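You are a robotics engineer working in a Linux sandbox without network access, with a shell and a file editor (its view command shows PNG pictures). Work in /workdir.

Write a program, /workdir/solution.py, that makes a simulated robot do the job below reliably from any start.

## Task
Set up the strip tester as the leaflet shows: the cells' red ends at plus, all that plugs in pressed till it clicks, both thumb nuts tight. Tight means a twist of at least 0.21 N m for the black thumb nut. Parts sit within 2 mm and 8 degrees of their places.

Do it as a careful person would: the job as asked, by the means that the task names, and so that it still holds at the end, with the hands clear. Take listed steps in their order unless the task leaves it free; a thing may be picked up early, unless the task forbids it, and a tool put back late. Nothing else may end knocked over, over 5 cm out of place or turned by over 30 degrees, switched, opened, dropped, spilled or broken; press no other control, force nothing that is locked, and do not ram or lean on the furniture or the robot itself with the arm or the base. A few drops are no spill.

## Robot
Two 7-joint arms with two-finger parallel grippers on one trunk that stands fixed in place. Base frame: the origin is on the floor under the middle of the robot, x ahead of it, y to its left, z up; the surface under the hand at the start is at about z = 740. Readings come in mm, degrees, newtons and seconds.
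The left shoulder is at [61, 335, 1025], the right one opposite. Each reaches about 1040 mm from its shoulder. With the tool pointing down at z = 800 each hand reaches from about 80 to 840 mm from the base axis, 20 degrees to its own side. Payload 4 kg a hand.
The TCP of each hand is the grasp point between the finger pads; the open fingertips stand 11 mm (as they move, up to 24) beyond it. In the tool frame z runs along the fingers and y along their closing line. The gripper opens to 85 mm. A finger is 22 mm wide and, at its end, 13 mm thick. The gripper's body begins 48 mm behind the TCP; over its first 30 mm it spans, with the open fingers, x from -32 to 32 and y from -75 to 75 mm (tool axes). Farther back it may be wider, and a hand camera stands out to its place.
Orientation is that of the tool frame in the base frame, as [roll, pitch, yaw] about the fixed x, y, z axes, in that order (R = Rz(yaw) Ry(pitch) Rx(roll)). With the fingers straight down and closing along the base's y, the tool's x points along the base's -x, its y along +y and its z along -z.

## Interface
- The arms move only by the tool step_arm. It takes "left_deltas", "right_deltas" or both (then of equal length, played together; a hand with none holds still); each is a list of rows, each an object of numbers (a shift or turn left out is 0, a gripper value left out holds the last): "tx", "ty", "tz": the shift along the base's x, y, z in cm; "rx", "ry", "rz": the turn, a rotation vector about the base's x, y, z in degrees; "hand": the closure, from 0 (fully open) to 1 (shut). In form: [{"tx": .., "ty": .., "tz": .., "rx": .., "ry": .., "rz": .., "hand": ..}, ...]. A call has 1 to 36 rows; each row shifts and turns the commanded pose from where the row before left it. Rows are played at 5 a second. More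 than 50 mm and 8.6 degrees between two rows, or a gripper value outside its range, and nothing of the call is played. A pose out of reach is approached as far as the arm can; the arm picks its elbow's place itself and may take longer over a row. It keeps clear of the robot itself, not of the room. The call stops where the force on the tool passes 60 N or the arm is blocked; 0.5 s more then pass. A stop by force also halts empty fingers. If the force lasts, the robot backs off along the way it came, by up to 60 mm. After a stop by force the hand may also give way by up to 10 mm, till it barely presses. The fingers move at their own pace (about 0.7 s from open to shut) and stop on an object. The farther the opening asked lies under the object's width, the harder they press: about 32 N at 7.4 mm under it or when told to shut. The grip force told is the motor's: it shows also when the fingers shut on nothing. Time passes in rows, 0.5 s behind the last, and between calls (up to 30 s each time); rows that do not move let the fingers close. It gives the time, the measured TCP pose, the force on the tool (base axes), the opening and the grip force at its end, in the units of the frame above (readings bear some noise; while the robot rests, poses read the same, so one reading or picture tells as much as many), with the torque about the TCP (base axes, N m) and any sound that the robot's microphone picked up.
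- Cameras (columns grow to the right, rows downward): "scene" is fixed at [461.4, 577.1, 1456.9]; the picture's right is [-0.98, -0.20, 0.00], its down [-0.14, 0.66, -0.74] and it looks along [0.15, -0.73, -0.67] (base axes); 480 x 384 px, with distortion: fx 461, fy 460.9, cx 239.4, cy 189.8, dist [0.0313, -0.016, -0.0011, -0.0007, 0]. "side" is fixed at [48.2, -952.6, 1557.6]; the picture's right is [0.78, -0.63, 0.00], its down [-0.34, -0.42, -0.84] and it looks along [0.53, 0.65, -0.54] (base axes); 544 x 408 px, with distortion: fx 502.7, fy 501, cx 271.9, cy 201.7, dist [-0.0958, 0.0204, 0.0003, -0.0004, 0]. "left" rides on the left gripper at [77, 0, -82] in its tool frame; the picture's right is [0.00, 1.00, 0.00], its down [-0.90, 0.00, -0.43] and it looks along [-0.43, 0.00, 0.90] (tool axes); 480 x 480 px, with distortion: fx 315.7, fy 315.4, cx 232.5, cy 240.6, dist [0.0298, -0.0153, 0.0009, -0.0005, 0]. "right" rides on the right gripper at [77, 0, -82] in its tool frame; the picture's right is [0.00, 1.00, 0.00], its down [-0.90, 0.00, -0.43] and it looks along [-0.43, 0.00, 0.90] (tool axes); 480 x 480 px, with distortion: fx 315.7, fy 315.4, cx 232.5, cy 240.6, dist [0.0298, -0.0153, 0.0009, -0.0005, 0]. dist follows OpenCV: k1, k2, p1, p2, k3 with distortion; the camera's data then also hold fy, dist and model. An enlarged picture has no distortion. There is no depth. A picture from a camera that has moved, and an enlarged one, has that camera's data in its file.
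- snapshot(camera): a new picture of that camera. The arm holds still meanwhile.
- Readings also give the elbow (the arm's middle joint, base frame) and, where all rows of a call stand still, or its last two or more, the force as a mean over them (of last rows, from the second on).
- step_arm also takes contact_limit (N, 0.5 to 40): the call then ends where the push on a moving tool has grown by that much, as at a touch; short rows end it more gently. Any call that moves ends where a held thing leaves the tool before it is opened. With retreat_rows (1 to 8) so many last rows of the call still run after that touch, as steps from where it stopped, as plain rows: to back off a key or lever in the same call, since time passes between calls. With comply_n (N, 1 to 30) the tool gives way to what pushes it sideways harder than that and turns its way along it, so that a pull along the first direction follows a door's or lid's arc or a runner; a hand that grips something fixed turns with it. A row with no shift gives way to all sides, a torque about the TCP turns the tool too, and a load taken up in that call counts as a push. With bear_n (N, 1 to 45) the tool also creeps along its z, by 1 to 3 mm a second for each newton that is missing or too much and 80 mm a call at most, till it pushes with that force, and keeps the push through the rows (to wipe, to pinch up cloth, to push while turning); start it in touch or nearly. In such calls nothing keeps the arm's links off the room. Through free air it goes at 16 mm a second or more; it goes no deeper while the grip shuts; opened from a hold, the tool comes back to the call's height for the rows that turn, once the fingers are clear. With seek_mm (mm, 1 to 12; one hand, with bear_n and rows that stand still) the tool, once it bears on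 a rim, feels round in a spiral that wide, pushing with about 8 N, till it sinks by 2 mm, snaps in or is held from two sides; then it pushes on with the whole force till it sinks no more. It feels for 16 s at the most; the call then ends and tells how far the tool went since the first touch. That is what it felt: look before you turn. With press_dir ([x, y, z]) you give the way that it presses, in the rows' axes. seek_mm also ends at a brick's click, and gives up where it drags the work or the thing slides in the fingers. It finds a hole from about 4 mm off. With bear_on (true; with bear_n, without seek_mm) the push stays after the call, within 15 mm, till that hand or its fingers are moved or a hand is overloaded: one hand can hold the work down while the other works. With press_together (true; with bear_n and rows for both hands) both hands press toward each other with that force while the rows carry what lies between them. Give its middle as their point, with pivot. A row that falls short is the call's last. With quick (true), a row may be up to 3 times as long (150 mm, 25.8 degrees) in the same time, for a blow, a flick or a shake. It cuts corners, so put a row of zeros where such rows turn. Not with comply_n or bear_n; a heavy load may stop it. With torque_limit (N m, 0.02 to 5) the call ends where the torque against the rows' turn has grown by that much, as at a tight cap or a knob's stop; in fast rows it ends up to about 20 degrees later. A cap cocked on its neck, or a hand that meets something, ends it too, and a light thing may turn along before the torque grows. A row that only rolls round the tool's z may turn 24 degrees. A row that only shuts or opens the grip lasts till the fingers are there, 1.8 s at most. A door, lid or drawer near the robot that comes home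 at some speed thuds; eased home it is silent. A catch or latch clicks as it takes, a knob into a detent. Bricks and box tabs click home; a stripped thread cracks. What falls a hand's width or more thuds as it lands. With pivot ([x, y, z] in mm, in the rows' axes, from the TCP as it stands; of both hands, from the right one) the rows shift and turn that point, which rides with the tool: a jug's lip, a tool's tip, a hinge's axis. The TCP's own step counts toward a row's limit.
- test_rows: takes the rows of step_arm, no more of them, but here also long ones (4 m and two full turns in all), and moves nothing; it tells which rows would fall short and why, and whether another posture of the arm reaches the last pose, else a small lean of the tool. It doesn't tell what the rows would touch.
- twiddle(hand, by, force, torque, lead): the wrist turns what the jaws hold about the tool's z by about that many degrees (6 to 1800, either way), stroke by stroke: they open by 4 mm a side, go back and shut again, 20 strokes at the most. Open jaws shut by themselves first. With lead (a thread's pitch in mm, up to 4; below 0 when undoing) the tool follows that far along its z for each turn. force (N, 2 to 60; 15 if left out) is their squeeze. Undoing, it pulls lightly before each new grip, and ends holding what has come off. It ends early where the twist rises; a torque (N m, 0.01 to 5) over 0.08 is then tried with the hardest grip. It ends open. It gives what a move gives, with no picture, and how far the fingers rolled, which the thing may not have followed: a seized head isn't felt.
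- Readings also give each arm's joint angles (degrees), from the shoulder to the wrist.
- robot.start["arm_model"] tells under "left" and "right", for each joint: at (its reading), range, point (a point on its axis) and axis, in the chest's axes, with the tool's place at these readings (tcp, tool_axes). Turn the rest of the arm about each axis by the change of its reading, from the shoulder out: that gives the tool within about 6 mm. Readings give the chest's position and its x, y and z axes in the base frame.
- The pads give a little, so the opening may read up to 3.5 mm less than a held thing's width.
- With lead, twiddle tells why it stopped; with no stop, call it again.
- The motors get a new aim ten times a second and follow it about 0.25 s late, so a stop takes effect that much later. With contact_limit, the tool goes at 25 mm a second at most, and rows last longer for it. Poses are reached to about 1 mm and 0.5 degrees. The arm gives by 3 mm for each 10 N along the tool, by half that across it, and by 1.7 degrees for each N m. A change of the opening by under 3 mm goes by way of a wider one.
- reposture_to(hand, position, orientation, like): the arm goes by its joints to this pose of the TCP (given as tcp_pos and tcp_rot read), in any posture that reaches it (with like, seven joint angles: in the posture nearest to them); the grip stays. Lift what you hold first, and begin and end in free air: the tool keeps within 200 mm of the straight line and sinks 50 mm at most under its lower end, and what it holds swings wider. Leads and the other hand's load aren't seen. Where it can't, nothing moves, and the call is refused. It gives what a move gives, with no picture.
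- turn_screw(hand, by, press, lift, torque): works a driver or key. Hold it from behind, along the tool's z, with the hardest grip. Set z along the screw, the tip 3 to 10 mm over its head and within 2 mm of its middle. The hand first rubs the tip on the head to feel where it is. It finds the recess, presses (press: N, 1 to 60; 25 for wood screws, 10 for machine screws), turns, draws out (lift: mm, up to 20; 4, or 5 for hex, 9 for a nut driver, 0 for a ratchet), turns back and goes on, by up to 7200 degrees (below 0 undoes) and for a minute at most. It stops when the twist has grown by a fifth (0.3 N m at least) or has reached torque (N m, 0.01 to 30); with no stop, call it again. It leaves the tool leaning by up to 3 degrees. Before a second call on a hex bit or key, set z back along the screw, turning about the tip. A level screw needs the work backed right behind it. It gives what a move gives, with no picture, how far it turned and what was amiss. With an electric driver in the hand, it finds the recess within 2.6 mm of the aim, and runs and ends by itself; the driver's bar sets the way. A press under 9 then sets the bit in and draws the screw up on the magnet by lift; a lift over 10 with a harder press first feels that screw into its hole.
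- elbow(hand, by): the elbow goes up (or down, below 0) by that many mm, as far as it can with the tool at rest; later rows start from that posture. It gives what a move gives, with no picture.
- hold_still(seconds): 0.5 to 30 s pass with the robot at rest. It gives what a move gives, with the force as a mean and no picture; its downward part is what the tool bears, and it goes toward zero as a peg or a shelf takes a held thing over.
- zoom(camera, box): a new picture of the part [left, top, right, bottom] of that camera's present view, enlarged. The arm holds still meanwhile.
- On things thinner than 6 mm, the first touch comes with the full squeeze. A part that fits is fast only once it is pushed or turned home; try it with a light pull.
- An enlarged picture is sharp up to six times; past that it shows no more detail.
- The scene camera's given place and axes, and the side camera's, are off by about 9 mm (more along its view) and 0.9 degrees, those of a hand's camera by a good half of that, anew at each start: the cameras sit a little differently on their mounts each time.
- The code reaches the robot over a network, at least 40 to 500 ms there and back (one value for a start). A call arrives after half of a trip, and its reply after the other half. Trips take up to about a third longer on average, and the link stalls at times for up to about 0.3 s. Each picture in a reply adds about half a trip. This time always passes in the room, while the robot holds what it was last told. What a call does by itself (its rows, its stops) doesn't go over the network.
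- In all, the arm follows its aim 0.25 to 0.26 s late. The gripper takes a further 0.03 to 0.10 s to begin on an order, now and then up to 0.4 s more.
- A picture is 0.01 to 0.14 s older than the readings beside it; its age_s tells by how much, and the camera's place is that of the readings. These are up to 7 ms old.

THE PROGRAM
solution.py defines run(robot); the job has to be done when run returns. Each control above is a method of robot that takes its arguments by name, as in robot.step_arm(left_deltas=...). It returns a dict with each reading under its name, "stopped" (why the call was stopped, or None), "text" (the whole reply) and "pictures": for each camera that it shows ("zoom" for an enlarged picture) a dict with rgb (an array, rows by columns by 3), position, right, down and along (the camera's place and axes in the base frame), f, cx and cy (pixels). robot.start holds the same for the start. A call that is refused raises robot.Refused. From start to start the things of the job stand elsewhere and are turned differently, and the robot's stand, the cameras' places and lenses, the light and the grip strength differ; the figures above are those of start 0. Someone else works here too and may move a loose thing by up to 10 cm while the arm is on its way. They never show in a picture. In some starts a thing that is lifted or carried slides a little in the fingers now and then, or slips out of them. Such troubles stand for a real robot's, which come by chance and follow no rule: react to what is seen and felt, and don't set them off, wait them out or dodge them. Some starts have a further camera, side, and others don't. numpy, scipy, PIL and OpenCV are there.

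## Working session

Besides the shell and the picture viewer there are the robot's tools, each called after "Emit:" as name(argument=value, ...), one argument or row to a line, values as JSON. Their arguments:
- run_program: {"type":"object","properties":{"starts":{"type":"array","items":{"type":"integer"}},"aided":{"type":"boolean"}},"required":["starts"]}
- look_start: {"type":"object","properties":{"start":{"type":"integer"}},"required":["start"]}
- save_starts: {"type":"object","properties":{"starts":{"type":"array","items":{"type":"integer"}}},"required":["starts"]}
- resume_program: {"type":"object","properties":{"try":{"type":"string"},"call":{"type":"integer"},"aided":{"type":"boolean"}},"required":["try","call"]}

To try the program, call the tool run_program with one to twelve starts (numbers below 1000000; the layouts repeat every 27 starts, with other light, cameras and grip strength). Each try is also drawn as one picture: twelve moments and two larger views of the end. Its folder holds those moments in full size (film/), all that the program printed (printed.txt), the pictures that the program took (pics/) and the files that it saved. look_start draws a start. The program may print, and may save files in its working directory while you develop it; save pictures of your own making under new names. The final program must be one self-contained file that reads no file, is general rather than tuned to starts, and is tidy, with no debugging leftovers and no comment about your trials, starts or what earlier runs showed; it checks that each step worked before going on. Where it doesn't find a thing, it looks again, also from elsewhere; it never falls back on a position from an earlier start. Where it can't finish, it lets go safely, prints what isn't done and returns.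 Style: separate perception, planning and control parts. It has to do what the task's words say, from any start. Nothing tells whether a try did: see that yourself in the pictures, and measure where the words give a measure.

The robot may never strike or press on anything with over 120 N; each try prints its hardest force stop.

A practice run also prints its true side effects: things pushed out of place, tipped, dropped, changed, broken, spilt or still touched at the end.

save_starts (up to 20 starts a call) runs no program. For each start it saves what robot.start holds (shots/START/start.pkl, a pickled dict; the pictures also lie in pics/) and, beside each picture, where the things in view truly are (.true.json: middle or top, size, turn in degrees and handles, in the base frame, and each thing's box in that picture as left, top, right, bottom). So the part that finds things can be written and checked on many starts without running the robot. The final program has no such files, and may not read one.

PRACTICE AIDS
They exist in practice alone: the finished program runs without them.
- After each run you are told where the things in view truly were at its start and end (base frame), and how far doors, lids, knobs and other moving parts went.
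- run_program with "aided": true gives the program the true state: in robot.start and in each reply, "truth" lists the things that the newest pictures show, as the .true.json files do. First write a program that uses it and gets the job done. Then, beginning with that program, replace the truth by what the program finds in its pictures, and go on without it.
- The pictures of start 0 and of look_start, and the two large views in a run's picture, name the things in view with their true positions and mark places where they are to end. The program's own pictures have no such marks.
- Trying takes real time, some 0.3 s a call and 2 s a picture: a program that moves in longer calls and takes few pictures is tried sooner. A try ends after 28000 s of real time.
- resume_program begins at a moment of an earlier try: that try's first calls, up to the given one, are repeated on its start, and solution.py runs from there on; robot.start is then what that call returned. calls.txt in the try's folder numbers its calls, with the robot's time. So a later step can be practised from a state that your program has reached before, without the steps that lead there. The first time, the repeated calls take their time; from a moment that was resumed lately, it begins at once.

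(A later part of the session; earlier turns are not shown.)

```bash
cd /workdir; cat src/p8_plan.py src/p8b_route.py
```

```text
# ======================================================================================
# Planning: grasps, routes and viewpoints
# ======================================================================================

BLOCKED = 60.0
REGRASP = 5.0
STEEPEST_LEAN = 63.0
STROKE_STEP = 8


class Relief:
    """The heights of everything on the bench, for telling how much room the hand has."""

    RADII = np.array([0, 1, 2, 3, 5, 7, 10, 14, 20, 30])

    def __init__(self, bench, without=None, sleeved=()):
        """without is a thing to leave out; so are the posts inside the sleeved poses."""
        self.bench = bench
        things = [thing for thing in bench.fixed + bench.loose if thing is not without]
        heights = np.maximum(bench.heights(things), bench.clutter)
        for pose in sleeved:
            cv2.circle(heights, tuple(map(int, bench.cells(pose.p)[::-1])), 7, DECK, -1)
        fragile = grown(bench.heights([thing for thing in bench.fitted if thing.kind.clicks and thing is not without]), 1)
        self.layers = [np.maximum(heights, fragile) + 0.3]
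        for inner, outer in zip(self.RADII[:-2], self.RADII[1:-1]):
            self.layers.append(grown(self.layers[-1], outer, inner) + np.float32(0.7 * (outer - inner)))

    def crowding(self, tools, points, pads):
        """The cost of each tool pose for how near it brings the hand to the table and to things."""
        def cost(world):
            height, cells = world[..., 2], self.bench.cells(world)
            pose, point = np.nonzero(height < self.layers[-1][cells])
            near = cells[0][pose, point], cells[1][pose, point]
            room = self.RADII[sum(height[pose, point] >= layer[near] for layer in self.layers)]
            each = np.interp(room - pads[point], [-9, -4, 0, 1, 2, 3, 5, 7, 10, 14], [45, 22, 9, 6, 3, 1.6, 0.7, 0.35, 0.15, 0])
            each[room == 0] = BLOCKED
            worst = np.zeros(len(world))
            np.maximum.at(worst, pose, each)
            over_table = (height - 0.4 * pads).min(1) - TABLE
            return (0.004 * np.bincount(pose, each, len(world)) + worst
                    + np.interp(over_table, [0.5, 0.9, 1.5, 2.5, 4], [9 * BLOCKED, 4, 1.2, 0.4, 0]))

        return tools.measure(points, cost)

    def shortfall(self, tools, points, margin=20):
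        """How far tool poses must rise for the points that ride with them to pass everything by a margin."""
        def rise(world):
            return (np.maximum(layer[self.bench.cells(world)], TABLE + 0.7 * margin) - world[..., 2]).max(-1)

        layer = self.layers[np.searchsorted(self.RADII, margin)]
        return tools.measure(points, rise) if tools.p.ndim > 1 else rise(tools.apply(points))


class Grasps:
    """Ways to hold a part: tool poses in the part's frame, with the widths held and costs for a poor hold."""

    def __init__(self, poses, widths, costs):
        self.poses, self.widths, self.costs = poses, np.asarray(widths, float), np.asarray(costs, float)

    def __getitem__(self, index):
        return Grasps(self.poses[index], self.widths[index], self.costs[index])


def pinch_grasps(kind, pinch):
    """The grasps on one pair of faces, without those that the part's symmetry repeats."""
    middle, half = (pinch.low + pinch.high) / 2, (pinch.high - pinch.low) / 2
    closing, along = np.eye(3)[pinch.axis], np.eye(3)[1 - pinch.axis]
    width, length, height = 2 * half @ closing, half @ along, half[2]
    face = np.array([middle + u * along + v * UP for u in np.linspace(-length, length, int(1.5 * length) + 1)
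                     for v in np.linspace(-height, height, int(1.5 * height) + 1)])
    turned, poses = [], []
    for angle, sign in itertools.product(np.radians(np.arange(0, 360, 10)), (1, -1)):
        inward = np.sin(angle) * along - np.cos(angle) * UP
        R = np.c_[np.cross(sign * closing, inward), sign * closing, inward]
        if any(np.abs(alike - R).max((1, 2)).min() < 1e-3 for alike in turned):
            continue
        turned.append(kind.turns.R @ R)
        depth = height * abs(np.cos(angle)) + min(length, PAD_HALF_WIDTH + 2) * abs(np.sin(angle))
        for slide in pinch.slides:
            past = (slide - np.clip(slide, -length, length)) * np.sin(angle)
            poses += [Pose(middle + slide * along + (tip - past - fingertip(width)) * inward, R)
                      for tip in np.linspace(-0.5 * depth, depth + 6, 11)]
    poses = Pose.stack(poses)

    def contact(on_pad):
        short = fingertip(width) - on_pad[..., 2]
        touch = np.clip(np.minimum(np.minimum(short, 34 - short), PAD_HALF_WIDTH - np.abs(on_pad[..., 0])) / 3, 0, 1) + 1e-9
        return np.c_[touch @ face, touch.sum(1)]

    moment, area = np.hsplit(poses.inverse().measure(face, contact), [3])
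    centre, hold = moment / area, np.minimum(area[:, 0] / (0.75 * area.max()), 1)
    lopsided = np.abs((centre - kind.shape.centre) @ along) / (5 + 0.45 * length)
    points, pads = hand_points(round(width + 2))
    near = np.flatnonzero(points[:, 2] > -95)[::3]
    usable = hold > 0.18
    usable[usable] = poses[usable].measure(points[near], lambda placed: (kind.shape.distance(placed) - 0.5 * pads[near]).min(1)) > 0
    return Grasps(poses, np.full(len(hold), width), 4 * (1 - hold) ** 3 + lopsided ** 2)[usable]


@functools.lru_cache(maxsize=None)
def grasps_of(kind):
    sets = [pinch_grasps(kind, pinch) for pinch in kind.pinches]
    poses = Pose(np.vstack([grasps.poses.p for grasps in sets]), np.vstack([grasps.poses.R for grasps in sets]))
    return Grasps(poses, np.concatenate([grasps.widths for grasps in sets]), np.concatenate([grasps.costs for grasps in sets]))


def with_crowding(base, tools, widths, relief, keeps):
    """Costs of tool poses that hold these widths, with their crowding added.

    The hand is checked ever more finely, and each time only so many poses are kept in each column.
    """
    costs = base.copy()
    for stride, kept in zip((23, 5, 1), keeps):
        for width in np.unique(widths):
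            chosen = np.isfinite(costs) & (widths == width)
            points, pads = hand_points(round(width + 6), round(width))
            costs[chosen] = base[chosen] + relief.crowding(tools[chosen], points[::stride], pads[::stride])
        costs[(costs > base + 2 * BLOCKED) | (costs.argsort(0).argsort(0) >= kept)] = np.inf
    return costs


def stances(arm, kind, pose, grasps, relief, fitting=False, rough=False):
    """For each grasp, the cost and tool pose of the arm's best way to hold a part that has this pose.

    fitting is true where the pose is the part's place on the tester. rough checks fewer points of the hand.
    """
    tools = (pose @ kind.turns)[:, None] @ grasps.poses[None]
    costs = np.full(tools.p.shape[:2], np.inf)
    index = np.nonzero(tools.R[..., 2, 2] < -np.cos(np.radians(STEEPEST_LEAN)))
    if len(index[0]):
        rise, centre = kind.lead + 4 if fitting else 10, pose.apply(kind.shape.centre)
        pivot = np.r_[centre[:2], pose.apply(kind.shape.corners)[:, 2].min()] if fitting else centre
        raised, tipped = arm.eased(tools[index].raised(rise), pivot + rise * UP)
        tool = raised.raised(-rise)
        cost = (arm.strain(raised) + np.where(tipped < (9 if fitting else 12), (tipped / (2 if fitting else 3)) ** 2, np.inf)
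                + (angle_between(tool.R[..., 2], -UP) / 45) ** 2 + np.abs(arm.posture(tool)[2] - arm.joints[6]) / 700)
        tools.p[index], tools.R[index], costs[index] = tool.p, tool.R, cost
        costs = with_crowding(costs, tools, grasps.widths, relief, (8, 2) if rough else (12, 3, 1))
    best = costs.argmin(0), np.arange(costs.shape[1])
    return costs[best], tools[best]


class Move:
    """One carry: the arm, the part, the tool pose and width to take it with, and where it goes.

    Without a goal the part is only fetched to some free spot, however it comes to sit in the fingers.
    """

    def __init__(self, cost, arm, part, pick, width, goal=None, fitting=False):
        self.cost, self.arm, self.part, self.pick, self.width = cost, arm, part, pick, width
        self.goal, self.fitting = goal, fitting


def cheapest(moves):
    return min((move for move in moves if move and np.isfinite(move.cost)), key=lambda move: move.cost, default=None)


def direct_move(bench, arms, parts, goals, busy, fitting=True):
    """The cheapest move that takes one of the parts straight to one of the goals, or None. busy is the arm at work."""
    kind, moves = parts[0].kind, []
    relief = Relief(bench, parts[0] if len(parts) == 1 else None, goals * (fitting and kind is SLEEVE))
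    grasps = grasps_of(kind)
    puts = {arm: np.array([stances(arm, kind, goal, grasps, relief, fitting)[0] for goal in goals]) + grasps.costs
            for arm in arms}
    for part in parts:
        relief = Relief(bench, part)
        for arm, put in puts.items():
            useful = np.flatnonzero(put.min(0) < min(put.min() + 20, 3 * BLOCKED))
            if len(useful):
                costs, picks = stances(arm, kind, part.pose, grasps[useful], relief)
                costs = costs + put[:, useful] + 0.6 * (arm is not busy)
                goal, best = np.unravel_index(costs.argmin(), costs.shape)
                moves.append(Move(costs[goal, best], arm, part, picks[best], grasps.widths[useful[best]], goals[goal], fitting))
    return cheapest(moves)


def loose_holds(part, R):
    """The holds that a tool, turned so, can take on a part, whether or not they are on two faces.

    Gives rows of the TCP's place from the part's middle in the tool's axes, the width, and a cost for a poor hold.
    """
    shape, local = part.kind.shape, Pose(part.centre, R).inverse() @ part.pose
    corners = local.apply(shape.corners)
    xs, zs = np.arange(corners[:, 0].min() - 17, corners[:, 0].max() + 18), np.arange(corners[:, 2].min(), corners[:, 2].max() + 5)[:42]
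    x, z = np.meshgrid(xs, zs, indexing="ij")
    windows = np.arange(11, len(xs) - 11, 4)[:, None] + np.arange(-11, 12)
    sides = [np.max([solid.top(Pose([0, 0, 500], turn([90 * sign, 0, 0])) @ local, x, -sign * z) for solid in shape.solids[:3]], 0)[windows] - 500
             for sign in (1, -1)]
    (high, *higher), (low, *lower) = ([np.maximum.accumulate(side[:, k:23 - k].max(1), 1)[:, 4 - k:len(zs) - k] for k in (0, 2, 4)] for side in sides)
    width = high + low
    slope, taper = width - higher[0] - lower[0], np.minimum(width - higher[1] - lower[1], 8)
    i, j = np.nonzero((width > 4) & (width < 70) & (slope < 2.2) & (np.arange(width.shape[1]) % 2 == 0))
    touch = [(side[i] > outer[i, j, None, None] - 1) & (zs <= zs[4 + j, None, None]) for side, outer in zip(sides, (high, low))]
    one, other = (np.c_[(mask.sum(2) * xs[windows[i]]).sum(1), 0 * i, mask.sum(1) @ zs] / mask.sum((1, 2))[:, None] for mask in touch)
    lever = (one + other) / 2 @ np.cross(R[2], [0, 1, 0]) / (10 + 0.4 * shape.radius)
    cost = slope[i, j] ** 2 + taper[i, j] / 4 + 2 * lever ** 2 + 5 * ((one - other) ** 2).sum(1) / width[i, j] ** 2
    return np.c_[xs[windows[i, 11]], (high - low)[i, j] / 2, zs[4 + j] - fingertip(width[i, j]), width[i, j], cost]


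def fetching_move(bench, arms, part, busy):
    """The cheapest way to get hold of a part anyhow, so as to fetch it out of a tight place; or None."""
    longest = part.pose.R[:, np.ptp(part.kind.body, axis=0).argmax()]
    turns = about_z(np.degrees(np.arctan2(longest[1], longest[0]))) @ attitudes(15, (15, 30, 45, 58))
    holds = [loose_holds(part, R) for R in turns]
    R, holds = np.repeat(turns, list(map(len, holds)), 0), np.vstack(holds)
    tools, widths = Pose(part.centre, R) @ Pose(holds[:, :3]), 2 * np.ceil(holds[:, 3] / 2)
    relief, moves = Relief(bench, part), []
    for arm in arms:
        costs = holds[:, 4] + arm.strain(tools.raised(10)) + (angle_between(R[:, :, 2], -UP) / 45) ** 2 + 0.6 * (arm is not busy)
        costs = with_crowding(costs, tools, widths, relief, (3000, 300, 1))
        moves.append(Move(costs.min() + 3 * REGRASP, arm, part, tools[costs.argmin()], widths[costs.argmin()]))
    return cheapest(moves)


def rest_poses(bench, part, rests):
    """Poses in which a part could be put down: the given ones, turned all round, on the roomiest spots among the things."""
    kind, things = part.kind, [thing for thing in bench.fixed + bench.loose if thing is not part]
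    free = np.maximum(bench.heights(things), bench.clutter) == 0
    within = np.zeros(bench.SIZE, np.uint8)
    cv2.fillConvexPoly(within, cv2.convexHull(np.stack(bench.cells(bench.extent)[::-1], 1)), 1)
    room = np.minimum(cv2.distanceTransform(free.astype(np.uint8), cv2.DIST_L2, 3),
                      cv2.distanceTransform(within, cv2.DIST_L2, 3) * 2 + 15 * within)
    spots = 5 * np.argwhere(room[::5, ::5] > 12) + bench.corner
    poses, alike = [], []
    for rest, heading in itertools.product(rests, range(0, 360, 30)):
        pose = Pose(R=about_z(heading)) @ rest
        if len(spots) and not any(np.abs(R - pose.R).max((1, 2)).min() < 1e-3 for R in alike):
            alike.append(pose.R @ kind.turns.R)
            space = room[bench.cells(spots[:, None] + pose.apply(kind.body)[:, :2])].min(1)
            merit = np.minimum(space, 40) - 0.04 * np.linalg.norm(spots - bench.tester.pose.apply([-170, 0, 0])[:2], axis=1)
            merit[space < 6] = -np.inf
            for _ in range(3):
                if np.isfinite(merit.max()):
                    poses.append(pose.shifted([*spots[merit.argmax()], 0]))
                    merit[np.linalg.norm(spots - spots[merit.argmax()], axis=1) < 110] = -np.inf
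    return poses


def seat_poses(bench, part):
    """Poses in which a part could be put back on its holder, if no other part is in the way there."""
    poses = [holder.pose @ seat for holder in bench.fixtures for seat in SEATS.get((part.kind, holder.kind), [])]
    taken = grown(bench.heights([other for other in bench.loose if other is not part]), 3) > TABLE + 10
    return [pose for pose in poses if not taken[bench.cells(Part(part.kind, pose).tops)].any()]


def spare_stance(bench, arm, held):
    """The best tool pose for putting down what the hand holds, in the attitude that it has; or None."""
    relief, part = Relief(bench), Part(held.kind, arm.pose @ held.pose)
    tips = arm.pose.apply(hand_points(round(arm.opening))[0])[:, 2].min()
    rest = held.kind.resting(turn_vector(part.pose.R), max(part.corners[:, 2].min() - tips + 3, 0))
    tools = [pose @ held.pose.inverse() for pose in rest_poses(bench, part, [rest])]
    tools += [tool.swung(about_z(angle), tool.apply(held.centre)) for tool in tools for angle in (90, 180, 270)
              if angle == 180 or held.kind.shape.radius < 30]
    if not tools:
        return None
    tools = Pose.stack(tools)
    costs = arm.strain(tools.raised(20)) + relief.crowding(tools, *bulk([arm.opening, arm.opening + 12]))
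    costs += np.linalg.norm(tools.p - arm.pose.p, axis=1) / 200 + np.linalg.norm(tools.R - arm.pose.R, axis=(1, 2)) / 2
    return tools[costs.argmin()] if costs.min() < BLOCKED else None


def staged_move(bench, arms, part, goals, busy):
    """The first move of the cheapest way to a goal on which the part is put down and taken anew, or None."""
    kind, relief = part.kind, Relief(bench, part, goals * (part.kind is SLEEVE))
    tumbled = (part.pose @ kind.turns).tilt.min() > 45
    rests = rest_poses(bench, part, [kind.upright] + kind.tumbles * int(tumbled)) + seat_poses(bench, part)
    if not rests:
        return None
    grasps = grasps_of(kind)[::2]

    def holds(pose, **options):
        return np.concatenate([stances(arm, kind, pose, grasps, relief, **options)[0] + grasps.costs / 2 for arm in arms])

    between = np.array([holds(rest, rough=True) for rest in rests])
    onward = (between + np.min([holds(goal, fitting=True) for goal in goals], axis=0)).min(1) + REGRASP
    onward = np.minimum(onward, (between + (between + onward[:, None]).min(0)).min(1) + REGRASP)
    costs, moves = (between + holds(part.pose)).min(1) + onward, []
    for index in np.argsort(costs)[:2]:
        move = np.isfinite(costs[index]) and direct_move(bench, arms, [part], [rests[index]], busy, False)
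        if move:
            move.cost += onward[index]
            moves.append(move)
    return cheapest(moves)


def cramped(bench, arms, part):
    """Whether there is no good way to take a part by two of its faces where it lies."""
    grasps, relief = grasps_of(part.kind), Relief(bench, part)
    return min((stances(arm, part.kind, part.pose, grasps, relief)[0] + grasps.costs).min() for arm in arms) > 6


def best_move(bench, arms, parts, goals, busy, direct=True):
    """The next move toward getting one of the parts to one of the goals, or None. Unless direct, it ends on the table."""
    move = direct_move(bench, arms, parts, goals, busy) if direct else None
    if not move or move.cost > 10:
        move = cheapest([move, *[staged_move(bench, arms, part, goals, busy) for part in parts[:2]]])
    if not move or move.cost > 3 * REGRASP:
        move = cheapest([move, *[fetching_move(bench, arms, part, busy) for part in parts[:2] if cramped(bench, arms, part)]])
    return move
def open_places(bench):
    """For each step of the leaflet, the kinds and poses of the places that are still empty."""
    places = [[(kind, bench.tester.pose @ pose) for kind, pose in step] for step in LEAFLET]
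    return [[(kind, pose) for kind, pose in step if not any(part.kind is kind and part.sits_at(pose, 9, 9) for part in bench.fitted)]
            for step in places]


def next_places(bench):
    """The kind to fit next by the leaflet, and the places that are open to it.

    The row of blocks grows outward from one slot, so that no block has to go between two others.
    """
    step = next(filter(None, open_places(bench)))
    kind = step[0][0]
    places = [pose for other, pose in step if other is kind]
    if kind is BLOCK:
        places = ([pose for pose in places if any(np.linalg.norm(part.pose.p - pose.p) < 25 for part in bench.fitted)]
                  or [min(places, key=lambda pose: abs(pose.p[1]))])
    return kind, places


def way_out(tool):
    """The direction, as nearly straight up as can be, in which open fingers come off a part."""
    return unit(UP - tool.R[2, 1] * tool.R[:, 1])


def roomy_opening(relief, tool, width):
    """The opening that leaves the fingers most room on both sides, toward the part and toward its neighbours."""
    width = round(width)
    return min((width + extra for extra in (6, 9, 13, 18)), key=lambda opening: 8 / (opening - width)
               + relief.crowding(tool[None], *hand_points(opening, width))[0])


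def bulk(openings, held=None):
    """Sparse points in the tool's frame on the hand, at these openings, and on what it holds; and their pads."""
    points, pads = hand_points(4 * int(max(openings) / 4 + 1), 4 * int(min(openings) / 4))
    keep = (pads > 0) & (np.arange(len(pads)) % 2 == 0) | (np.arange(len(pads)) % 5 == 0)
    cargo = held.pose.apply(held.kind.shape.points[::4]) if held else np.zeros((0, 3))
    return np.vstack([points[keep], cargo]), np.r_[pads[keep], np.zeros(len(cargo))]


def route(relief, arm, goal, points, pads):
    """Rows of poses that take the hand and its load through free air to a goal, slowly where room is short."""
    def cost(legs):
        poses = Pose.stack([pose for leg in legs for pose in in_rows(leg, 16)])
        tight = np.clip(relief.shortfall(poses, points) / 20, 0, 2)
        flipping = np.clip(5 - arm.posture(poses)[3].min(), 0, 12)
        return (0.1 * len(tight) + 0.5 * tight.sum() + np.minimum(arm.strain(poses), 8).max() + flipping
                + relief.crowding(poses[tight > 0], points, pads + 5).sum())

    top = max(arm.aim.p[2], goal.p[2])
    detours = [[Pose([end.p[0] - pull, end.p[1], top + lift], end.R) for end in (arm.aim, goal)]
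               for lift in (0, 20, 45, 80, 140) for pull in (0, 50, 110, 180)]
    rows = []
    for leg in min((arm.legs([*corners, goal]) for corners in [[], *detours]), key=cost):
        if max(leg[0].gap(leg[-1])) > 0.5 or not rows:
            tight = relief.shortfall(Pose.stack(leg), points) > 0
            for k in range(len(leg) - 1):
                rows += in_rows(leg[k:k + 2], 16, 4.2) if tight[k:k + 2].any() else in_rows(leg[k:k + 2])
            rows.append(leg[-1])
    return rows


def hover(relief, arm, tool, points):
    """A pose in free air from which the camera sees what lies between the fingers at a tool pose."""
    pose = arm.drawn_in(tool.shifted(25 * UP - 60 * tool.R[:, 2]))
    return arm.drawn_in(pose.raised(np.clip(relief.shortfall(pose, points, 10), 0, 40)))


@functools.lru_cache(maxsize=None)
def attitudes(step, leans):
    """Tool orientations all round, step degrees apart: upright, and leaning by so much to all sides."""
    leans = [(0, 0)] + [(lean * np.cos(a), lean * np.sin(a)) for lean in leans for a in np.arange(12) * np.pi / 6]
    return np.array([tool_axes(yaw, lean) for yaw in range(-180, 180, step) for lean in leans])


def vantages(arm, target, sight, distance):
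    """Tool poses from which the camera sees a target at a distance, with costs for strain and for missing a line of sight."""
    R = attitudes(20, (12, 24, 36))
    lines = R @ [-0.26, 0, 0.966]
    poses = Pose(target - distance * lines - R @ CAMERA_MOUNT.p, R)
    return poses, arm.strain(poses) + (angle_between(lines, sight) / 15) ** 2 + np.abs(arm.posture(poses)[2] - arm.joints[6]) / 120


def vantage(relief, arm, target, sight, distance):
    """The best free pose for looking at a target along a line of sight, and its cost."""
    poses, costs = vantages(arm, target, sight, distance)
    costs = costs + np.where(relief.shortfall(poses, bulk([FULL_OPENING])[0]) > -5, np.inf, 0)
    return poses[costs.argmin()], costs.min()


def survey_stations(arm, tester):
    """Tool poses for two rows of views, three each, that cover the arm's half of the table from well above it."""
    def station(x, y, yaw, lean):
        R = tool_axes(arm.side * yaw, (lean, 0))
        return Pose(tester.apply([x, arm.side * y, 306]) - R @ CAMERA_MOUNT.p, R)

    return [station(-225, y, 25, 0) for y in (270, 160, 50)], [station(10, y, 165, 20) for y in (50, 160, 270)]


def tester_station(arm, tester):
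    """The tool pose for a close view of the tester."""
    for lean in range(0, 40, 4):
        R = tool_axes(arm.side * 90, (lean, 0))
        pose = Pose(tester.apply([0, -10, 0]) - R @ (CAMERA_MOUNT.p + [-72, 0, 229]), R)
        if arm.strain(pose) < 1:
            break
    return pose


def scout_stations(arm, tester):
    """Two tool poses side by side, clear of the leaflets, that show the leaflets and what lies at their feet."""
    poses, costs = vantages(arm, tester.apply([150, arm.side * 270, 0]), [0.5, 0, -0.87], 420)
    beside = poses.shifted(50 * poses.R[:, :, 1])
    safe = (poses.p[:, 2] > TABLE + 210) & (np.maximum(poses.p[:, 0], beside.p[:, 0]) < tester.p[0] + 20)
    best = np.where(safe, costs + arm.strain(beside), np.inf).argmin()
    return poses[best], beside[best]


def holding_stance(relief, arm, held, goal, fitting):
    """The cost and tool pose for bringing a part, as it is held, to a goal."""
    costs, tools = stances(arm, held.kind, goal, Grasps(held.pose.inverse()[None], [held.width], [0]), relief, fitting)
    return costs[0], tools[0]


def tips_at(height, lean, opening):
    """A tool pose, leaning by so many degrees, whose fingertips come down to a height over the origin."""
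    R, side = tool_axes(0, (lean, 0)), PAD_HALF_WIDTH if lean >= 0 else -PAD_HALF_WIDTH
    return Pose([-side * (1 - abs(lean) / 45), 0, height] - R @ [side, 0, fingertip(opening)], R)


def ring(pose, step):
    """A pose turned clockwise about its own z, step by step, all the way round."""
    return Pose.stack([pose @ Pose(R=about_z(-angle)) for angle in range(0, 360, step)])


def pressing_stance(relief, arms, part):
    """The arm and tool pose with which shut fingertips best rest on top of a fitted part, or (None, None)."""
    top, options = Pose([*part.centre[:2], part.corners[:, 2].max()]), []
    for arm, lean in itertools.product(arms, range(-40, 41, 10)):
        tools = ring(top, 15) @ tips_at(0, lean, 0)
        costs = arm.strain(tools.raised(15)) + relief.crowding(tools, *hand_points(0)) + (lean / 25) ** 2
        options.append((costs.min(), arm, tools[costs.argmin()]))
    cost, arm, tool = min(options, key=lambda option: option[0])
    return (arm, tool) if cost < BLOCKED else (None, None)


def nut_stroke(relief, arms, nut, busy):
    """The arm and the tool poses of the best clockwise stroke about a thumb nut's axis, or (None, None)."""
    options = []
    points, pads = hand_points(38, 28)
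    for arm, lean in itertools.product(arms, (0, -12, 12, -22, 22, -32, 32, -42, 42)):
        tools = ring(nut, STROKE_STEP) @ tips_at(-4.5, lean, 28)
        costs = arm.strain(tools) + relief.crowding(tools, points[::3], pads[::3] + 2)
        for first, count in itertools.product(range(len(costs)), range(4, 32)):
            index = (first + np.arange(count)) % len(costs)
            cost = costs[index].max() + 0.3 * costs[index].mean() + 40 / count + abs(lean) / 60 + 0.3 * (arm is not busy)
            options.append((cost, arm, tools, index))
    cost, arm, tools, index = min(options, key=lambda option: option[0])
    return (arm, [tools[k] for k in index]) if cost < BLOCKED else (None, None)
```

```bash
cd /workdir; cat src/p6_parts.py src/p6b_hunt.py
```

```text
# Scores from which a part may be there, from which close views settle it, and from which one view does.
FOUND, SURE, PLAIN = 0.3, 0.57, 0.7


def white_balance(views, tester):
    """Take the colour of the tester's deck as white for each hand's camera."""
    bare = tester.apply(level_grid(np.arange(-22, 12, 4), np.arange(-125, 126, 10), 0).reshape(-1, 3))
    for arm in dict.fromkeys(view.arm for view in views):
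        samples = [v.sample(v.rgb, v.project(bare))[v.shows(bare)] for v in views if v.arm is arm]
        arm.white = np.median(np.vstack(samples), 0).astype(np.float32)


def edge_field(colours):
    """For each pixel its edge's strength, up to 1, times the cosine and sine of twice its angle from the rows' axis."""
    channels = cv2.transform(colours, np.float32([[1 / 3, 1 / 3, 1 / 3], [1, -1, 0], [0.5, 0.5, -1]]))
    dx, dy = cv2.Sobel(channels, -1, 0, 1, scale=0.25), cv2.Sobel(channels, -1, 1, 0, scale=0.25)
    xx, yy, xy = (cv2.transform(p, np.ones((1, 3), np.float32)) for p in (dx * dx, dy * dy, dx * dy))
    contrast = np.sqrt(xx + yy) / (channels[..., 0] + 0.25) + 1e-6
    strength = contrast / (contrast + 0.06) * (contrast / cv2.dilate(contrast, np.ones((3, 3))))
    return np.dstack([xx - yy, 2 * xy]) * (strength / (xx + yy + 1e-9))[..., None]


class Levels:
    """Edges and colours of several views, laid over each other on level planes.

    Only what really lies at a plane's height comes out sharp on it.
    """

    BINS = 8

    def __init__(self, views, centre, half, cell=1.5):
        self.cell = cell
        self.xs, self.ys = (c + np.arange(-int(h / cell), int(h / cell) + 1) * cell for c, h in zip(centre, half))
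        self.base = TABLE + 15
        self.flat = [self.flatten(view) for view in views]
        self.cache = {}

    def flatten(self, view):
        """The view's eye; and its edge directions, colours and cover on the part of the base plane that it shows."""
        grid = level_grid(self.xs, self.ys, self.base)
        pixels, eye = view.project(grid), view.pose.p
        cover = view.sample(view.clear, pixels, cv2.INTER_NEAREST) * (angle_between(grid - eye, -UP) < 56)
        cover = cv2.erode(cover.astype(np.float32), np.ones((5, 5)))
        blur = 0.45 * self.cell * view.focal[0] / (eye[2] - self.base)
        colours = view.sample(cv2.GaussianBlur(view.colours, (0, 0), blur), pixels)
        image = np.dstack([edge_field(colours), colours, np.ones_like(cover)]) * cover[..., None]
        left, top, width, height = cv2.boundingRect(cover.astype(np.uint8))
        return eye, (top, left), (4000 * image[top:top + height + 1, left:left + width + 1]).astype(np.int16)

    def remember(self, key, make):
        if key not in self.cache:
            self.cache[key] = make()
        return self.cache[key]

    def plane(self, z):
        """The views' mean edge directions and colours at a height."""
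        def make():
            total = np.zeros((len(self.xs), len(self.ys), 6), np.float32)
            for eye, corner, image in self.flat:
                zoom = (eye[2] - self.base) / (eye[2] - z)
                row, column = (eye[:2] - [self.xs[0], self.ys[0]]) / self.cell * (1 - zoom) - corner
                total += cv2.warpAffine(image, np.array([[zoom, 0, column], [0, zoom, row]]), total.shape[1::-1],
                                        flags=cv2.INTER_LINEAR | cv2.WARP_INVERSE_MAP)
            return np.float16(total[..., :2] / (total[..., 5:] + 1200)), np.float16(total[..., 2:5] / (total[..., 5:] + 4))
        return [np.float32(image) for image in self.remember(z, make)]

    def edges(self, z, direction):
        """How strongly an edge runs near each cell, across the direction of that bin, from 0 to 100."""
        def make():
            angle = 2 * np.pi * direction / self.BINS
            response = self.plane(z)[0] @ np.float32([np.cos(angle), np.sin(angle)])
            return (100 * (response + cv2.dilate(response, np.ones((3, 3)))) / 2).astype(np.int8)
        return self.remember((z, direction), make)

    def tint(self, z, tint):
        """How well the colours near each cell fit a tint, from 0 to 100."""
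        def make():
            field, colours = self.plane(z)
            likeness = tint.likeness(cv2.blur(colours, (3, 3)))
            if tint.printed:
                likeness *= np.minimum(cv2.blur(np.linalg.norm(field, axis=2), (9, 9)) / tint.printed, 1) ** 2
            return (100 * likeness).astype(np.int8)
        return self.remember((z, tint), make)

    def mean(self, maps, points):
        """For every cell, the mean of the maps at the points' offsets from it, from 0 to 1."""
        total = np.zeros((len(self.xs), len(self.ys)), np.int16)
        for image, shift in zip(maps, np.round(points[:, :2] / self.cell).astype(int)):
            target, source = (tuple(slice(max(-k, 0), max(n - max(k, 0), 0)) for k, n in zip(s, total.shape)) for s in (shift, -shift))
            total[target] += image[source]
        return total * np.float32(0.01 / len(points))

    def match(self, kind, pose, index):
        """How well a part in this pose fits when its middle is moved over each cell; index picks its edges."""
        def level(point):
            return 3 * round(point[2] / 3)

        score = 1.0
        for group in index:
            points, along = pose.apply(kind.shape.points[group]), kind.shape.tangents[group] @ pose.R.T
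            bins = np.round(np.arctan2(along[:, 0], -along[:, 1]) / np.pi * self.BINS).astype(int) % self.BINS
            score = score * np.maximum(self.mean([self.edges(level(p), b) for p, b in zip(points, bins)], points), 0)
        score = np.sqrt(score)
        for tint, points, shown in kind.swatches(pose.local(pose.p + 3000 * UP)):
            if shown.any():
                points = pose.apply(points[shown])
                score *= 0.1 + 0.9 * self.mean([self.tint(level(p), tint) for p in points], points)
        return score

    def candidates(self, kind, rests, count):
        """The likeliest poses of such a part, as (score, pose)."""
        shape, poses = kind.shape, []
        best, which = np.zeros((2, len(self.xs), len(self.ys)), np.float32)
        for rest in rests:
            index = shape.visible_edges(rest.local(rest.apply(shape.centre) + 3000 * UP))[0]
            along = np.abs(shape.tangents[index] @ rest.R.T)
            groups = [index[(along.argmax(1) == axis) & (along[:, 2] < 0.6)] for axis in (0, 1)]
            groups = [group[np.linspace(0, len(group) - 1, 20).astype(int)] for group in groups]
            alike = [Pose(R=rest.R @ R @ rest.R.T) for R in kind.turns.R]
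            period = min([p.heading % 360 for p in alike if p.tilt < 1 and abs(p.heading) > 1] + [360])
            for heading in np.linspace(0, period, int(period / min(15, 280 / shape.radius) + 0.9), endpoint=False):
                poses.append(Pose(R=about_z(heading)) @ rest)
                score = self.match(kind, poses[-1], groups)
                np.copyto(which, len(poses) - 1, where=score > best)
                np.maximum(best, score, out=best)
        apart = np.ones((int(max(12, shape.radius / 3) / self.cell) | 1,) * 2)
        peaks = np.argwhere((best == cv2.dilate(best, apart)) & (best > 0.12))
        peaks = peaks[np.argsort(-best[tuple(peaks.T)])[:count]]
        return [(best[i, j], poses[int(which[i, j])].shifted([self.xs[i], self.ys[j], 0])) for i, j in peaks]


class Part:
    """A thing of some kind, with its pose in the base frame.

    examined tells that it was seen closely from several sides, and slack that it has yet to be pressed or tightened.
    """

    def __init__(self, kind, pose, score=1.0):
        self.kind, self.pose, self.score = kind, pose, score
        self.examined = self.slack = False

    @property
    def centre(self):
        return self.pose.apply(self.kind.shape.centre)

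    @property
    def corners(self):
        return self.pose.apply(self.kind.shape.corners)

    def tops(self):
        """Points on its upper surface, one over each whole millimetre of x and y."""
        points = []
        for solid in self.kind.shape.solids:
            corners = self.pose.apply(solid.corners)
            x, y = np.meshgrid(*[np.arange(int(c.min()) - 2, c.max() + 2) for c in corners.T[:2]])
            points.append(np.c_[x.ravel(), y.ravel(), solid.top(self.pose, x, y).ravel()])
        return np.vstack(points).astype(np.float32)

    @property
    def placed(self):
        return self.kind.shape, self.pose

    def sits_at(self, place, distance, angle):
        """Whether it is within a distance and an angle of a pose, or of one that is alike."""
        return (np.linalg.norm(self.centre - place.apply(self.kind.shape.centre)) < distance
                and min(Pose(R=R).gap(Pose(R=place.R))[1] for R in self.pose.R @ self.kind.turns.R) < angle + 8 * (len(self.kind.turns.p) > 2))

    def overlaps(self, other):
        if np.linalg.norm(self.centre - other.centre) > self.kind.shape.radius + other.kind.shape.radius:
            return False
        return any(a.kind.shape.distance(a.pose.local(b.pose.apply(b.kind.core))).min() < -1.5
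                   for a, b in ((self, other), (other, self)))


def views_of(part, views, most=6):
    """The views that show most of a part from not too far aside."""
    corners = part.pose.apply(part.kind.core)
    ranked = [(view.shows(corners).mean() * np.cos(np.radians(angle_between(view.pose.p - part.centre, UP))), view) for view in views]
    return [view for merit, view in sorted(ranked, key=lambda pair: -pair[0])[:most] if merit > 0.35]


def colour_fit(part, views):
    """How well the pictures show the part's colours where it should be, from 0 to 1."""
    likeness = [[0.0]] + [[1.0] for _ in part.kind.tints[1:]]
    for view in views:
        smooth = view.remember("smooth", lambda: cv2.blur(view.rgb, (3, 3)))
        for samples, (tint, points, shown) in zip(likeness, part.kind.swatches(part.pose.local(view.pose.p))):
            points = part.pose.apply(points[shown])
            samples.extend(tint.likeness(view.sample(smooth, view.project(points))[view.shows(points)] / view.arm.white))
    return np.prod([np.mean(samples[len(samples) > 3:]) for samples in likeness])


def refit(part, views, blockers, spread, reaches, axes=np.eye(3)):
    """The part as the views show it near its supposed pose, scored by its edges and colours."""
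    shape = part.kind.shape
    part = Part(part.kind, fit_pose(shape, part.pose, views, spread, reaches, axes, blockers))
    part.score = edge_support(shape, part.pose, views, blockers, 0.7)[0] * (0.3 + 0.7 * colour_fit(part, views))
    return part


def settle(part, views, blockers):
    """Refine a rough pose from several views and score it. A part that lies nearly flat is laid flat."""
    kind, views = part.kind, views_of(part, views)
    if len(views) < 2:
        return Part(kind, part.pose, 0.0)
    propped = kind.perches or not laid_flat(kind, part.pose)
    free = [4, 4, 4, 8, 8, 8] if propped else [3, 3, 1, 2, 2, 8]
    pose = fit_pose(kind.shape, part.pose, views, free, (4, 3, 2, 1.5) if propped else (2, 1.5), blockers=blockers)
    flat = laid_flat(kind, pose)
    return refit(Part(kind, flat or pose), views, blockers, [2, 2, 0, 0, 0, 4] if flat else free, (1.2, 1))


def laid_flat(kind, pose):
    """The nearest pose in which the part rests level on the table, or None if it is not close to one."""
    centre = pose.apply(kind.shape.centre)
    for rest in [kind.upright, *kind.tumbles]:
        ups = (kind.turns.R @ rest.R[2]) @ pose.R.T
        up = ups[ups[:, 2].argmax()]
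        lift = rest.apply(kind.shape.centre)[2] - centre[2]
        if abs(lift) < 2.0 and np.radians(angle_between(up, UP)) * kind.shape.radius < 2.0:
            return pose.swung(turn_between(up, UP), centre).raised(lift)
    return None


class Held(Part):
    """A part between the pads, with its pose in the tool's frame and the width that is held, by default that of two faces."""

    def __init__(self, kind, pose, score=1.0, width=None):
        alike = pose @ kind.turns
        self.pinch = max(kind.pinches, key=lambda pinch: np.abs(alike.R[:, 1, pinch.axis]).max())
        self.width = width or (self.pinch.high - self.pinch.low)[self.pinch.axis]
        super().__init__(kind, alike[np.round(np.abs(alike.R[:, 1, self.pinch.axis]), 4).argmax()], score)

    def squared(self):
        """The same, once the pads have squared and centred it."""
        axis, middle = self.pose.R[:, self.pinch.axis], self.pose.apply((self.pinch.low + self.pinch.high) / 2)
        return Held(self.kind, self.pose.swung(turn_between(axis, [0, np.sign(axis[1]), 0]), middle).shifted([0, -middle[1], 0]))


def find_parts(views, centre, half, wanted, known):
    """Look in a region for the wanted numbers of upright parts, by kind, apart from the known things."""
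    levels, found = Levels(views, centre, half), []
    blockers = [thing.placed for thing in known if thing.kind is TESTER]
    for kind, count in wanted.items():
        rough = levels.candidates(kind, [kind.upright, *kind.perches], 40)
        rough = [(score, pose) for score, pose in rough if not any(map(Part(kind, pose).overlaps, known))][:count + 3]
        found += [settle(Part(kind, pose), views, blockers) for score, pose in rough
                  if score > 0.55 * rough[min(count, len(rough)) - 1][0]]
    parts = []
    for part in sorted(found, key=lambda p: -p.score):
        room = sum(p.kind is part.kind for p in parts) < wanted[part.kind]
        if room and part.score > FOUND and not any(part.overlaps(other) for other in parts + known):
            parts.append(part)
    return parts
@functools.lru_cache(maxsize=None)
def aspects(kind):
    """Directions all round a part; for each, the edge samples that show best from there, and which tint points show."""
    shape, k = kind.shape, np.arange(240) + 0.5
    z = 1 - 2 * k / len(k)
    directions = np.c_[np.sqrt(1 - z * z) * np.cos(2.39996 * k), np.sqrt(1 - z * z) * np.sin(2.39996 * k), z]
    size = np.minimum([solid.radius / 10 for solid in shape.solids] + [0.8], 1)[shape.owner] ** 2
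    chosen, shown = [], []
    for direction in directions:
        index, rim = shape.visible_edges(shape.centre + 400 * direction)
        axis = np.abs(shape.tangents[index]).argmax(1)
        weight = (0.4 + rim) * size[index] * np.linalg.norm(np.cross(shape.tangents[index], direction), axis=1)
        weight /= np.bincount(axis, weight)[axis] ** 0.4 + 1e-6
        shown.append([swatch[2] for swatch in kind.swatches(shape.centre + 400 * direction)])
        chosen.append(index[np.searchsorted(np.cumsum(weight), (np.arange(32) + 0.5) / 32 * weight.sum())])
    return (directions, np.float32(shape.points - shape.centre)[chosen], np.float32(shape.tangents)[chosen],
            [np.float32(masks) for masks in zip(*shown)])


class Hunt:
    """A search for a part that may lie in any attitude: many poses are drawn, scored in all views, and bred.

    The poses place the part's middle, not its origin. ground gives the height of what lies under points, if it rests.
    """

    def __init__(self, kind, views, centre, ground=None):
        self.kind, self.ground, self.random = kind, ground, np.random.default_rng(0)
        self.maps = [self.prepare(view, centre) for view in views]

    def prepare(self, view, centre):
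        """The camera's matrix and eye, and images of cover, tints and edges (blurred three ways), a millimetre to a pixel."""
        size = int(PICTURE_SIZE * min(1 / view.scale(centre), 1))
        colours, clear = (cv2.resize(image, (size, size), interpolation=cv2.INTER_AREA) for image in (view.colours, view.clear))
        clear = cv2.erode(clear, np.ones((3, 3)), borderValue=0).astype(np.float32)
        field = edge_field(cv2.GaussianBlur(colours, (0, 0), 0.6)) * clear[..., None]
        fields = [cv2.GaussianBlur(field, (0, 0), blur) * (0.5 + blur) for blur in (3, 1.8, 1)]
        fields = [(f / np.maximum(np.linalg.norm(f, axis=2, keepdims=True), 1)).view(np.complex64).ravel() for f in fields]
        tints = [(cv2.GaussianBlur(tint.likeness(colours), (0, 0), 1.5) * clear).ravel() for tint, _ in self.kind.tints]
        lens = np.c_[np.diag(view.focal), view.centre + 0.5] * size / PICTURE_SIZE
        return np.vstack([lens, UP]) @ view.pose.R.T, view.pose.p, size, clear.ravel(), tints, fields

    @staticmethod
    def pixels(points, size):
        """Columns, rows and flat indices of points that were put through a camera's matrix."""
        u, v = (points[..., k] / np.maximum(points[..., 2], 1) for k in (0, 1))
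        return u, v, np.clip(v, 0, size - 1).astype(np.int32) * size + np.clip(u, 0, size - 1).astype(np.int32)

    def glow(self, points):
        """How much the views agree that points have the part's main colour."""
        total = cover = 0.0
        for matrix, eye, size, clear, tints, _ in self.maps:
            index = self.pixels((points - eye) @ matrix.T, size)[2]
            total, cover = total + tints[0][index], cover + clear[index]
        return total / (cover + 0.5)

    def score(self, poses, level):
        """How well poses fit the views, with the edges at one level of sharpness."""
        kind = self.kind
        directions, points, tangents, shown = aspects(kind)
        sums = np.zeros((len(kind.tints) + 1, 2, len(poses.p)))
        for matrix, eye, size, clear, tints, fields in self.maps:
            aspect = (np.einsum("ni,nij->nj", eye - poses.p, poses.R) @ directions.T).argmax(1)
            axes = np.swapaxes(matrix @ poses.R, 1, 2).astype(np.float32)
            middle = ((poses.p - eye) @ matrix.T).astype(np.float32)[:, None]
            u, v, index = self.pixels(points[aspect] @ axes + middle, size)
            along = tangents[aspect] @ axes
            across = (along[..., 0] - u * along[..., 2]) + 1j * (along[..., 1] - v * along[..., 2])
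            response = (fields[level][index] * across * across).real / (across.real ** 2 + across.imag ** 2 + 1e-6)
            sums[0] += response.mean(1), clear[index].mean(1)
            for k, (_, inside) in enumerate(kind.tints):
                index = self.pixels((inside - kind.shape.centre).astype(np.float32) @ axes + middle, size)[2]
                sums[k + 1] += (tints[k][index] * shown[k][aspect]).sum(1), (clear[index] * shown[k][aspect]).sum(1)
        sums[2:, 0] += 1
        fits = sums[1:, 0] / (sums[1:, 1] + 1)
        colour = (0.1 + 0.9 * fits[0]) * np.prod(0.35 + 0.65 * fits[1:], axis=0)
        return sums[0, 0] / (sums[0, 1] + 0.8) * colour / (1 + (self.sinking(poses) / 9) ** 2 if self.ground else 1)

    def sinking(self, poses):
        """How deep poses put the part into the ground; below zero where they leave it in the air."""
        body = poses.apply(self.kind.body[None] - self.kind.shape.centre)
        return (self.ground(body) - body[..., 2]).max(1)

    def draw(self, spots, count):
        """Random poses that rest on the ground near the spots: half of them in any attitude, the others nearly flat."""
        kind, random = self.kind, self.random
        rests = np.array([rest.R for rest in [kind.upright, *kind.tumbles]])[random.integers(len(kind.tumbles) + 1, size=count)]
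        sway = np.minimum(25 / kind.gyration, 3) * random.choice([0.02, 0.15, 0.5, 1], (count, 1)) * random.normal(size=(count, 3))
        R = Rotation.from_rotvec(random.uniform(0, 2 * np.pi, (count, 1)) * UP).as_matrix() @ rests @ Rotation.from_rotvec(sway).as_matrix()
        poses = Pose(np.c_[spots[random.integers(len(spots), size=count)] + random.uniform(-2, 2, (count, 2)), np.zeros(count)], R)
        return poses.shifted(self.sinking(poses)[:, None] * UP)

    def breed(self, poses, level, step):
        """Each pose or the best of its variations, by about step millimetres; and the scores."""
        noise = self.random.normal(size=(len(poses.p), 12, 6)) * self.random.uniform(0.2, 1, (len(poses.p), 12, 1)) * step
        noise[:, 0] = 0
        R = poses.R[:, None] @ Rotation.from_rotvec((noise[..., 3:] / self.kind.gyration).reshape(-1, 3)).as_matrix().reshape(-1, 12, 3, 3)
        shift = (poses.R[:, None] @ (noise[..., :3] * (1 + np.ptp(self.kind.body, axis=0) / 80))[..., None])[..., 0] * 0.7
        brood = Pose((poses.p[:, None] + shift).reshape(-1, 3), R.reshape(-1, 3, 3))
        scores = self.scores(brood, level).reshape(-1, 12)
        return brood[12 * np.arange(len(scores)) + scores.argmax(1)], scores.max(1)

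    def scores(self, poses, level):
        return np.concatenate([self.score(poses[first:first + 2000], level) for first in range(0, len(poses.p), 2000)])

    def fittest(self, poses, scores, count):
        """The best poses, but only one of those that are nearly alike, and not all from one place."""
        order = np.argsort(-scores)[:20 * count]
        axes = poses.R[order] * (np.abs(self.kind.turns.R.diagonal(0, 1, 2)).min(0) > 0.9) * self.kind.gyration[::-1]
        keys = np.c_[poses.p[order], np.abs(axes).reshape(-1, 9), 9 * np.sign(axes[:, :, 2])] / 6
        order = order[np.sort(np.unique(keys.round(), axis=0, return_index=True)[1])]
        crowd, merit = collections.Counter(), []
        for index, key in zip(order, map(tuple, (poses.p[order, :2] / 30).round())):
            crowd[key] += 1
            merit.append(scores[index] / (1 + crowd[key] / count))
        return poses[order[np.argsort(merit)[::-1][:count]]]

    def run(self, centre, reach):
        """The likeliest poses of the part within reach of a place."""
        grid = level_grid(*[np.arange(c - reach, c + reach + 1, 3) for c in centre[:2]], 0).reshape(-1, 3)
        glow = np.max([self.glow(grid + (self.ground(grid) + lift)[:, None] * UP) for lift in (4, 10, 17, 25, 35)], axis=0)
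        spots = grid[glow > 0.55 * glow.max(), :2]
        if glow.max() < 0.25:
            return []
        poses = [self.draw(spots, 10000) for _ in range(int(np.clip(len(spots) / 25, 6, 40)))]
        poses = Pose(np.vstack([batch.p for batch in poses]), np.vstack([batch.R for batch in poses]))
        scores = self.scores(poses, 0)
        for count, level, step in [(3000, 0, 4), (2000, 0, 3.5), (1200, 0, 3), (800, 1, 2.5), (500, 1, 2), (300, 1, 2), (200, 1, 1.5),
                                   (120, 2, 1.5), (80, 2, 1), (60, 2, 1), (60, 2, 0.7)]:
            poses, scores = self.breed(self.fittest(poses, scores, count), level, step)
        poses = self.fittest(poses, scores, 12) @ Pose(-self.kind.shape.centre)
        return [poses[k] for k in range(len(poses.p))]


def steady(part, ground):
    """Whether the part rests on the ground without sinking in, with its middle between the places where it touches."""
    overturn = Pose([0, 0, 2000], turn([180, 0, 0]))
    under = Part(part.kind, overturn @ part.pose).tops
    under = overturn.local(under[under[:, 2] > 0])
    gaps = under[:, 2] - np.array([ground(under + [x, y, 0]) for x, y in both_signs(3, 3)])
    touching = under[gaps.min(0) < 3, :2].astype(np.float32)
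    return (len(touching) > 0 and gaps.max(0).min() > -3
            and cv2.pointPolygonTest(cv2.convexHull(touching), tuple(part.centre[:2]), True) > -2)


def likeliest(kind, views, centre, reach, ground, known, guesses=()):
    """Where the views may show such a part within reach of a place, apart from the known things: the best first."""
    if len(views) < 2:
        return []
    flat = Levels(views, centre, [reach + kind.shape.radius] * 2).candidates(kind, [kind.upright, *kind.tumbles, *kind.perches], 30)
    flat = [pose for _, pose in flat if not any(map(Part(kind, pose).overlaps, known))][:4]
    blockers = [thing.placed for thing in known]
    parts = [settle(Part(kind, pose), views, blockers) for pose in [*guesses, *flat, *Hunt(kind, views, centre, ground).run(centre, reach)]]
    for part in parts:
        part.score *= 1 if laid_flat(kind, part.pose) else 0.87 if steady(part, ground) else 0.75
    found = []
    for part in sorted(parts, key=lambda part: -part.score):
        if part.score > FOUND and not any(map(part.overlaps, known + found)):
            found.append(part)
    return found


def seen_in_hand(held, view):
    """The held part as a view shows it. Where it doesn't fit well, it's looked for as if it had slid in the fingers."""
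    kind, shape, tool = held.kind, held.kind.shape, view.tool
    down = unit(-tool.R[2] * [1, 0, 1])
    axes = tool.R @ turn_between(UP, down)

    def fitted(guess, across, along, swing):
        """The part near a guess, and how many of its edge samples the picture bears out."""
        pose = fit_pose(shape, tool @ guess, [view], [across, 0.3, along, 0.5, swing, 0.5], (1.5, 1, 0.7), axes)
        support, samples = edge_support(shape, pose, [view], (), 0.6)
        return Held(kind, tool.inverse() @ pose, support if samples > 15 else 1.0), support * samples

    def merit(other):
        shift = other.centre - held.centre
        return other.score - min(0.01 * (other.pose.gap(held.pose)[1] + abs(shift @ down) + 6 * np.linalg.norm(np.cross(shift, down))), 0.3)

    seen, evidence = fitted(held.pose, 1, 0.6, 2)
    if seen.score > 0.92:
        return seen
    pad = np.array([0, 0, fingertip(held.width) - 5])
    swung = Pose.stack([held.pose.swung(turn([0, angle, 0]), pad) for angle in np.arange(-180, 180, 120 / max(shape.radius, 20))])
    shifts = lattice(range(-16, 17, 2), [0], range(-6, 27, 2))
    slid = Pose((swung.p[:, None] + shifts).reshape(-1, 3), np.repeat(swung.R, len(shifts), 0))
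    scores = Hunt(kind, [view], tool.apply(held.centre)).scores(tool @ slid @ Pose(shape.centre), 1)
    others = ([fitted(held.pose.shifted(depth * down), 0.3, 1, 2) for depth in (2, 4, 6, 8, 10, 13)]
              + [fitted(slid[k], 3, 3, 6) for k in np.argsort(-scores)[:10]])
    return max([seen, *[other for other, hits in others if other.score > 0.85 and hits > max(0.85 * evidence, 15)]], key=merit)
```

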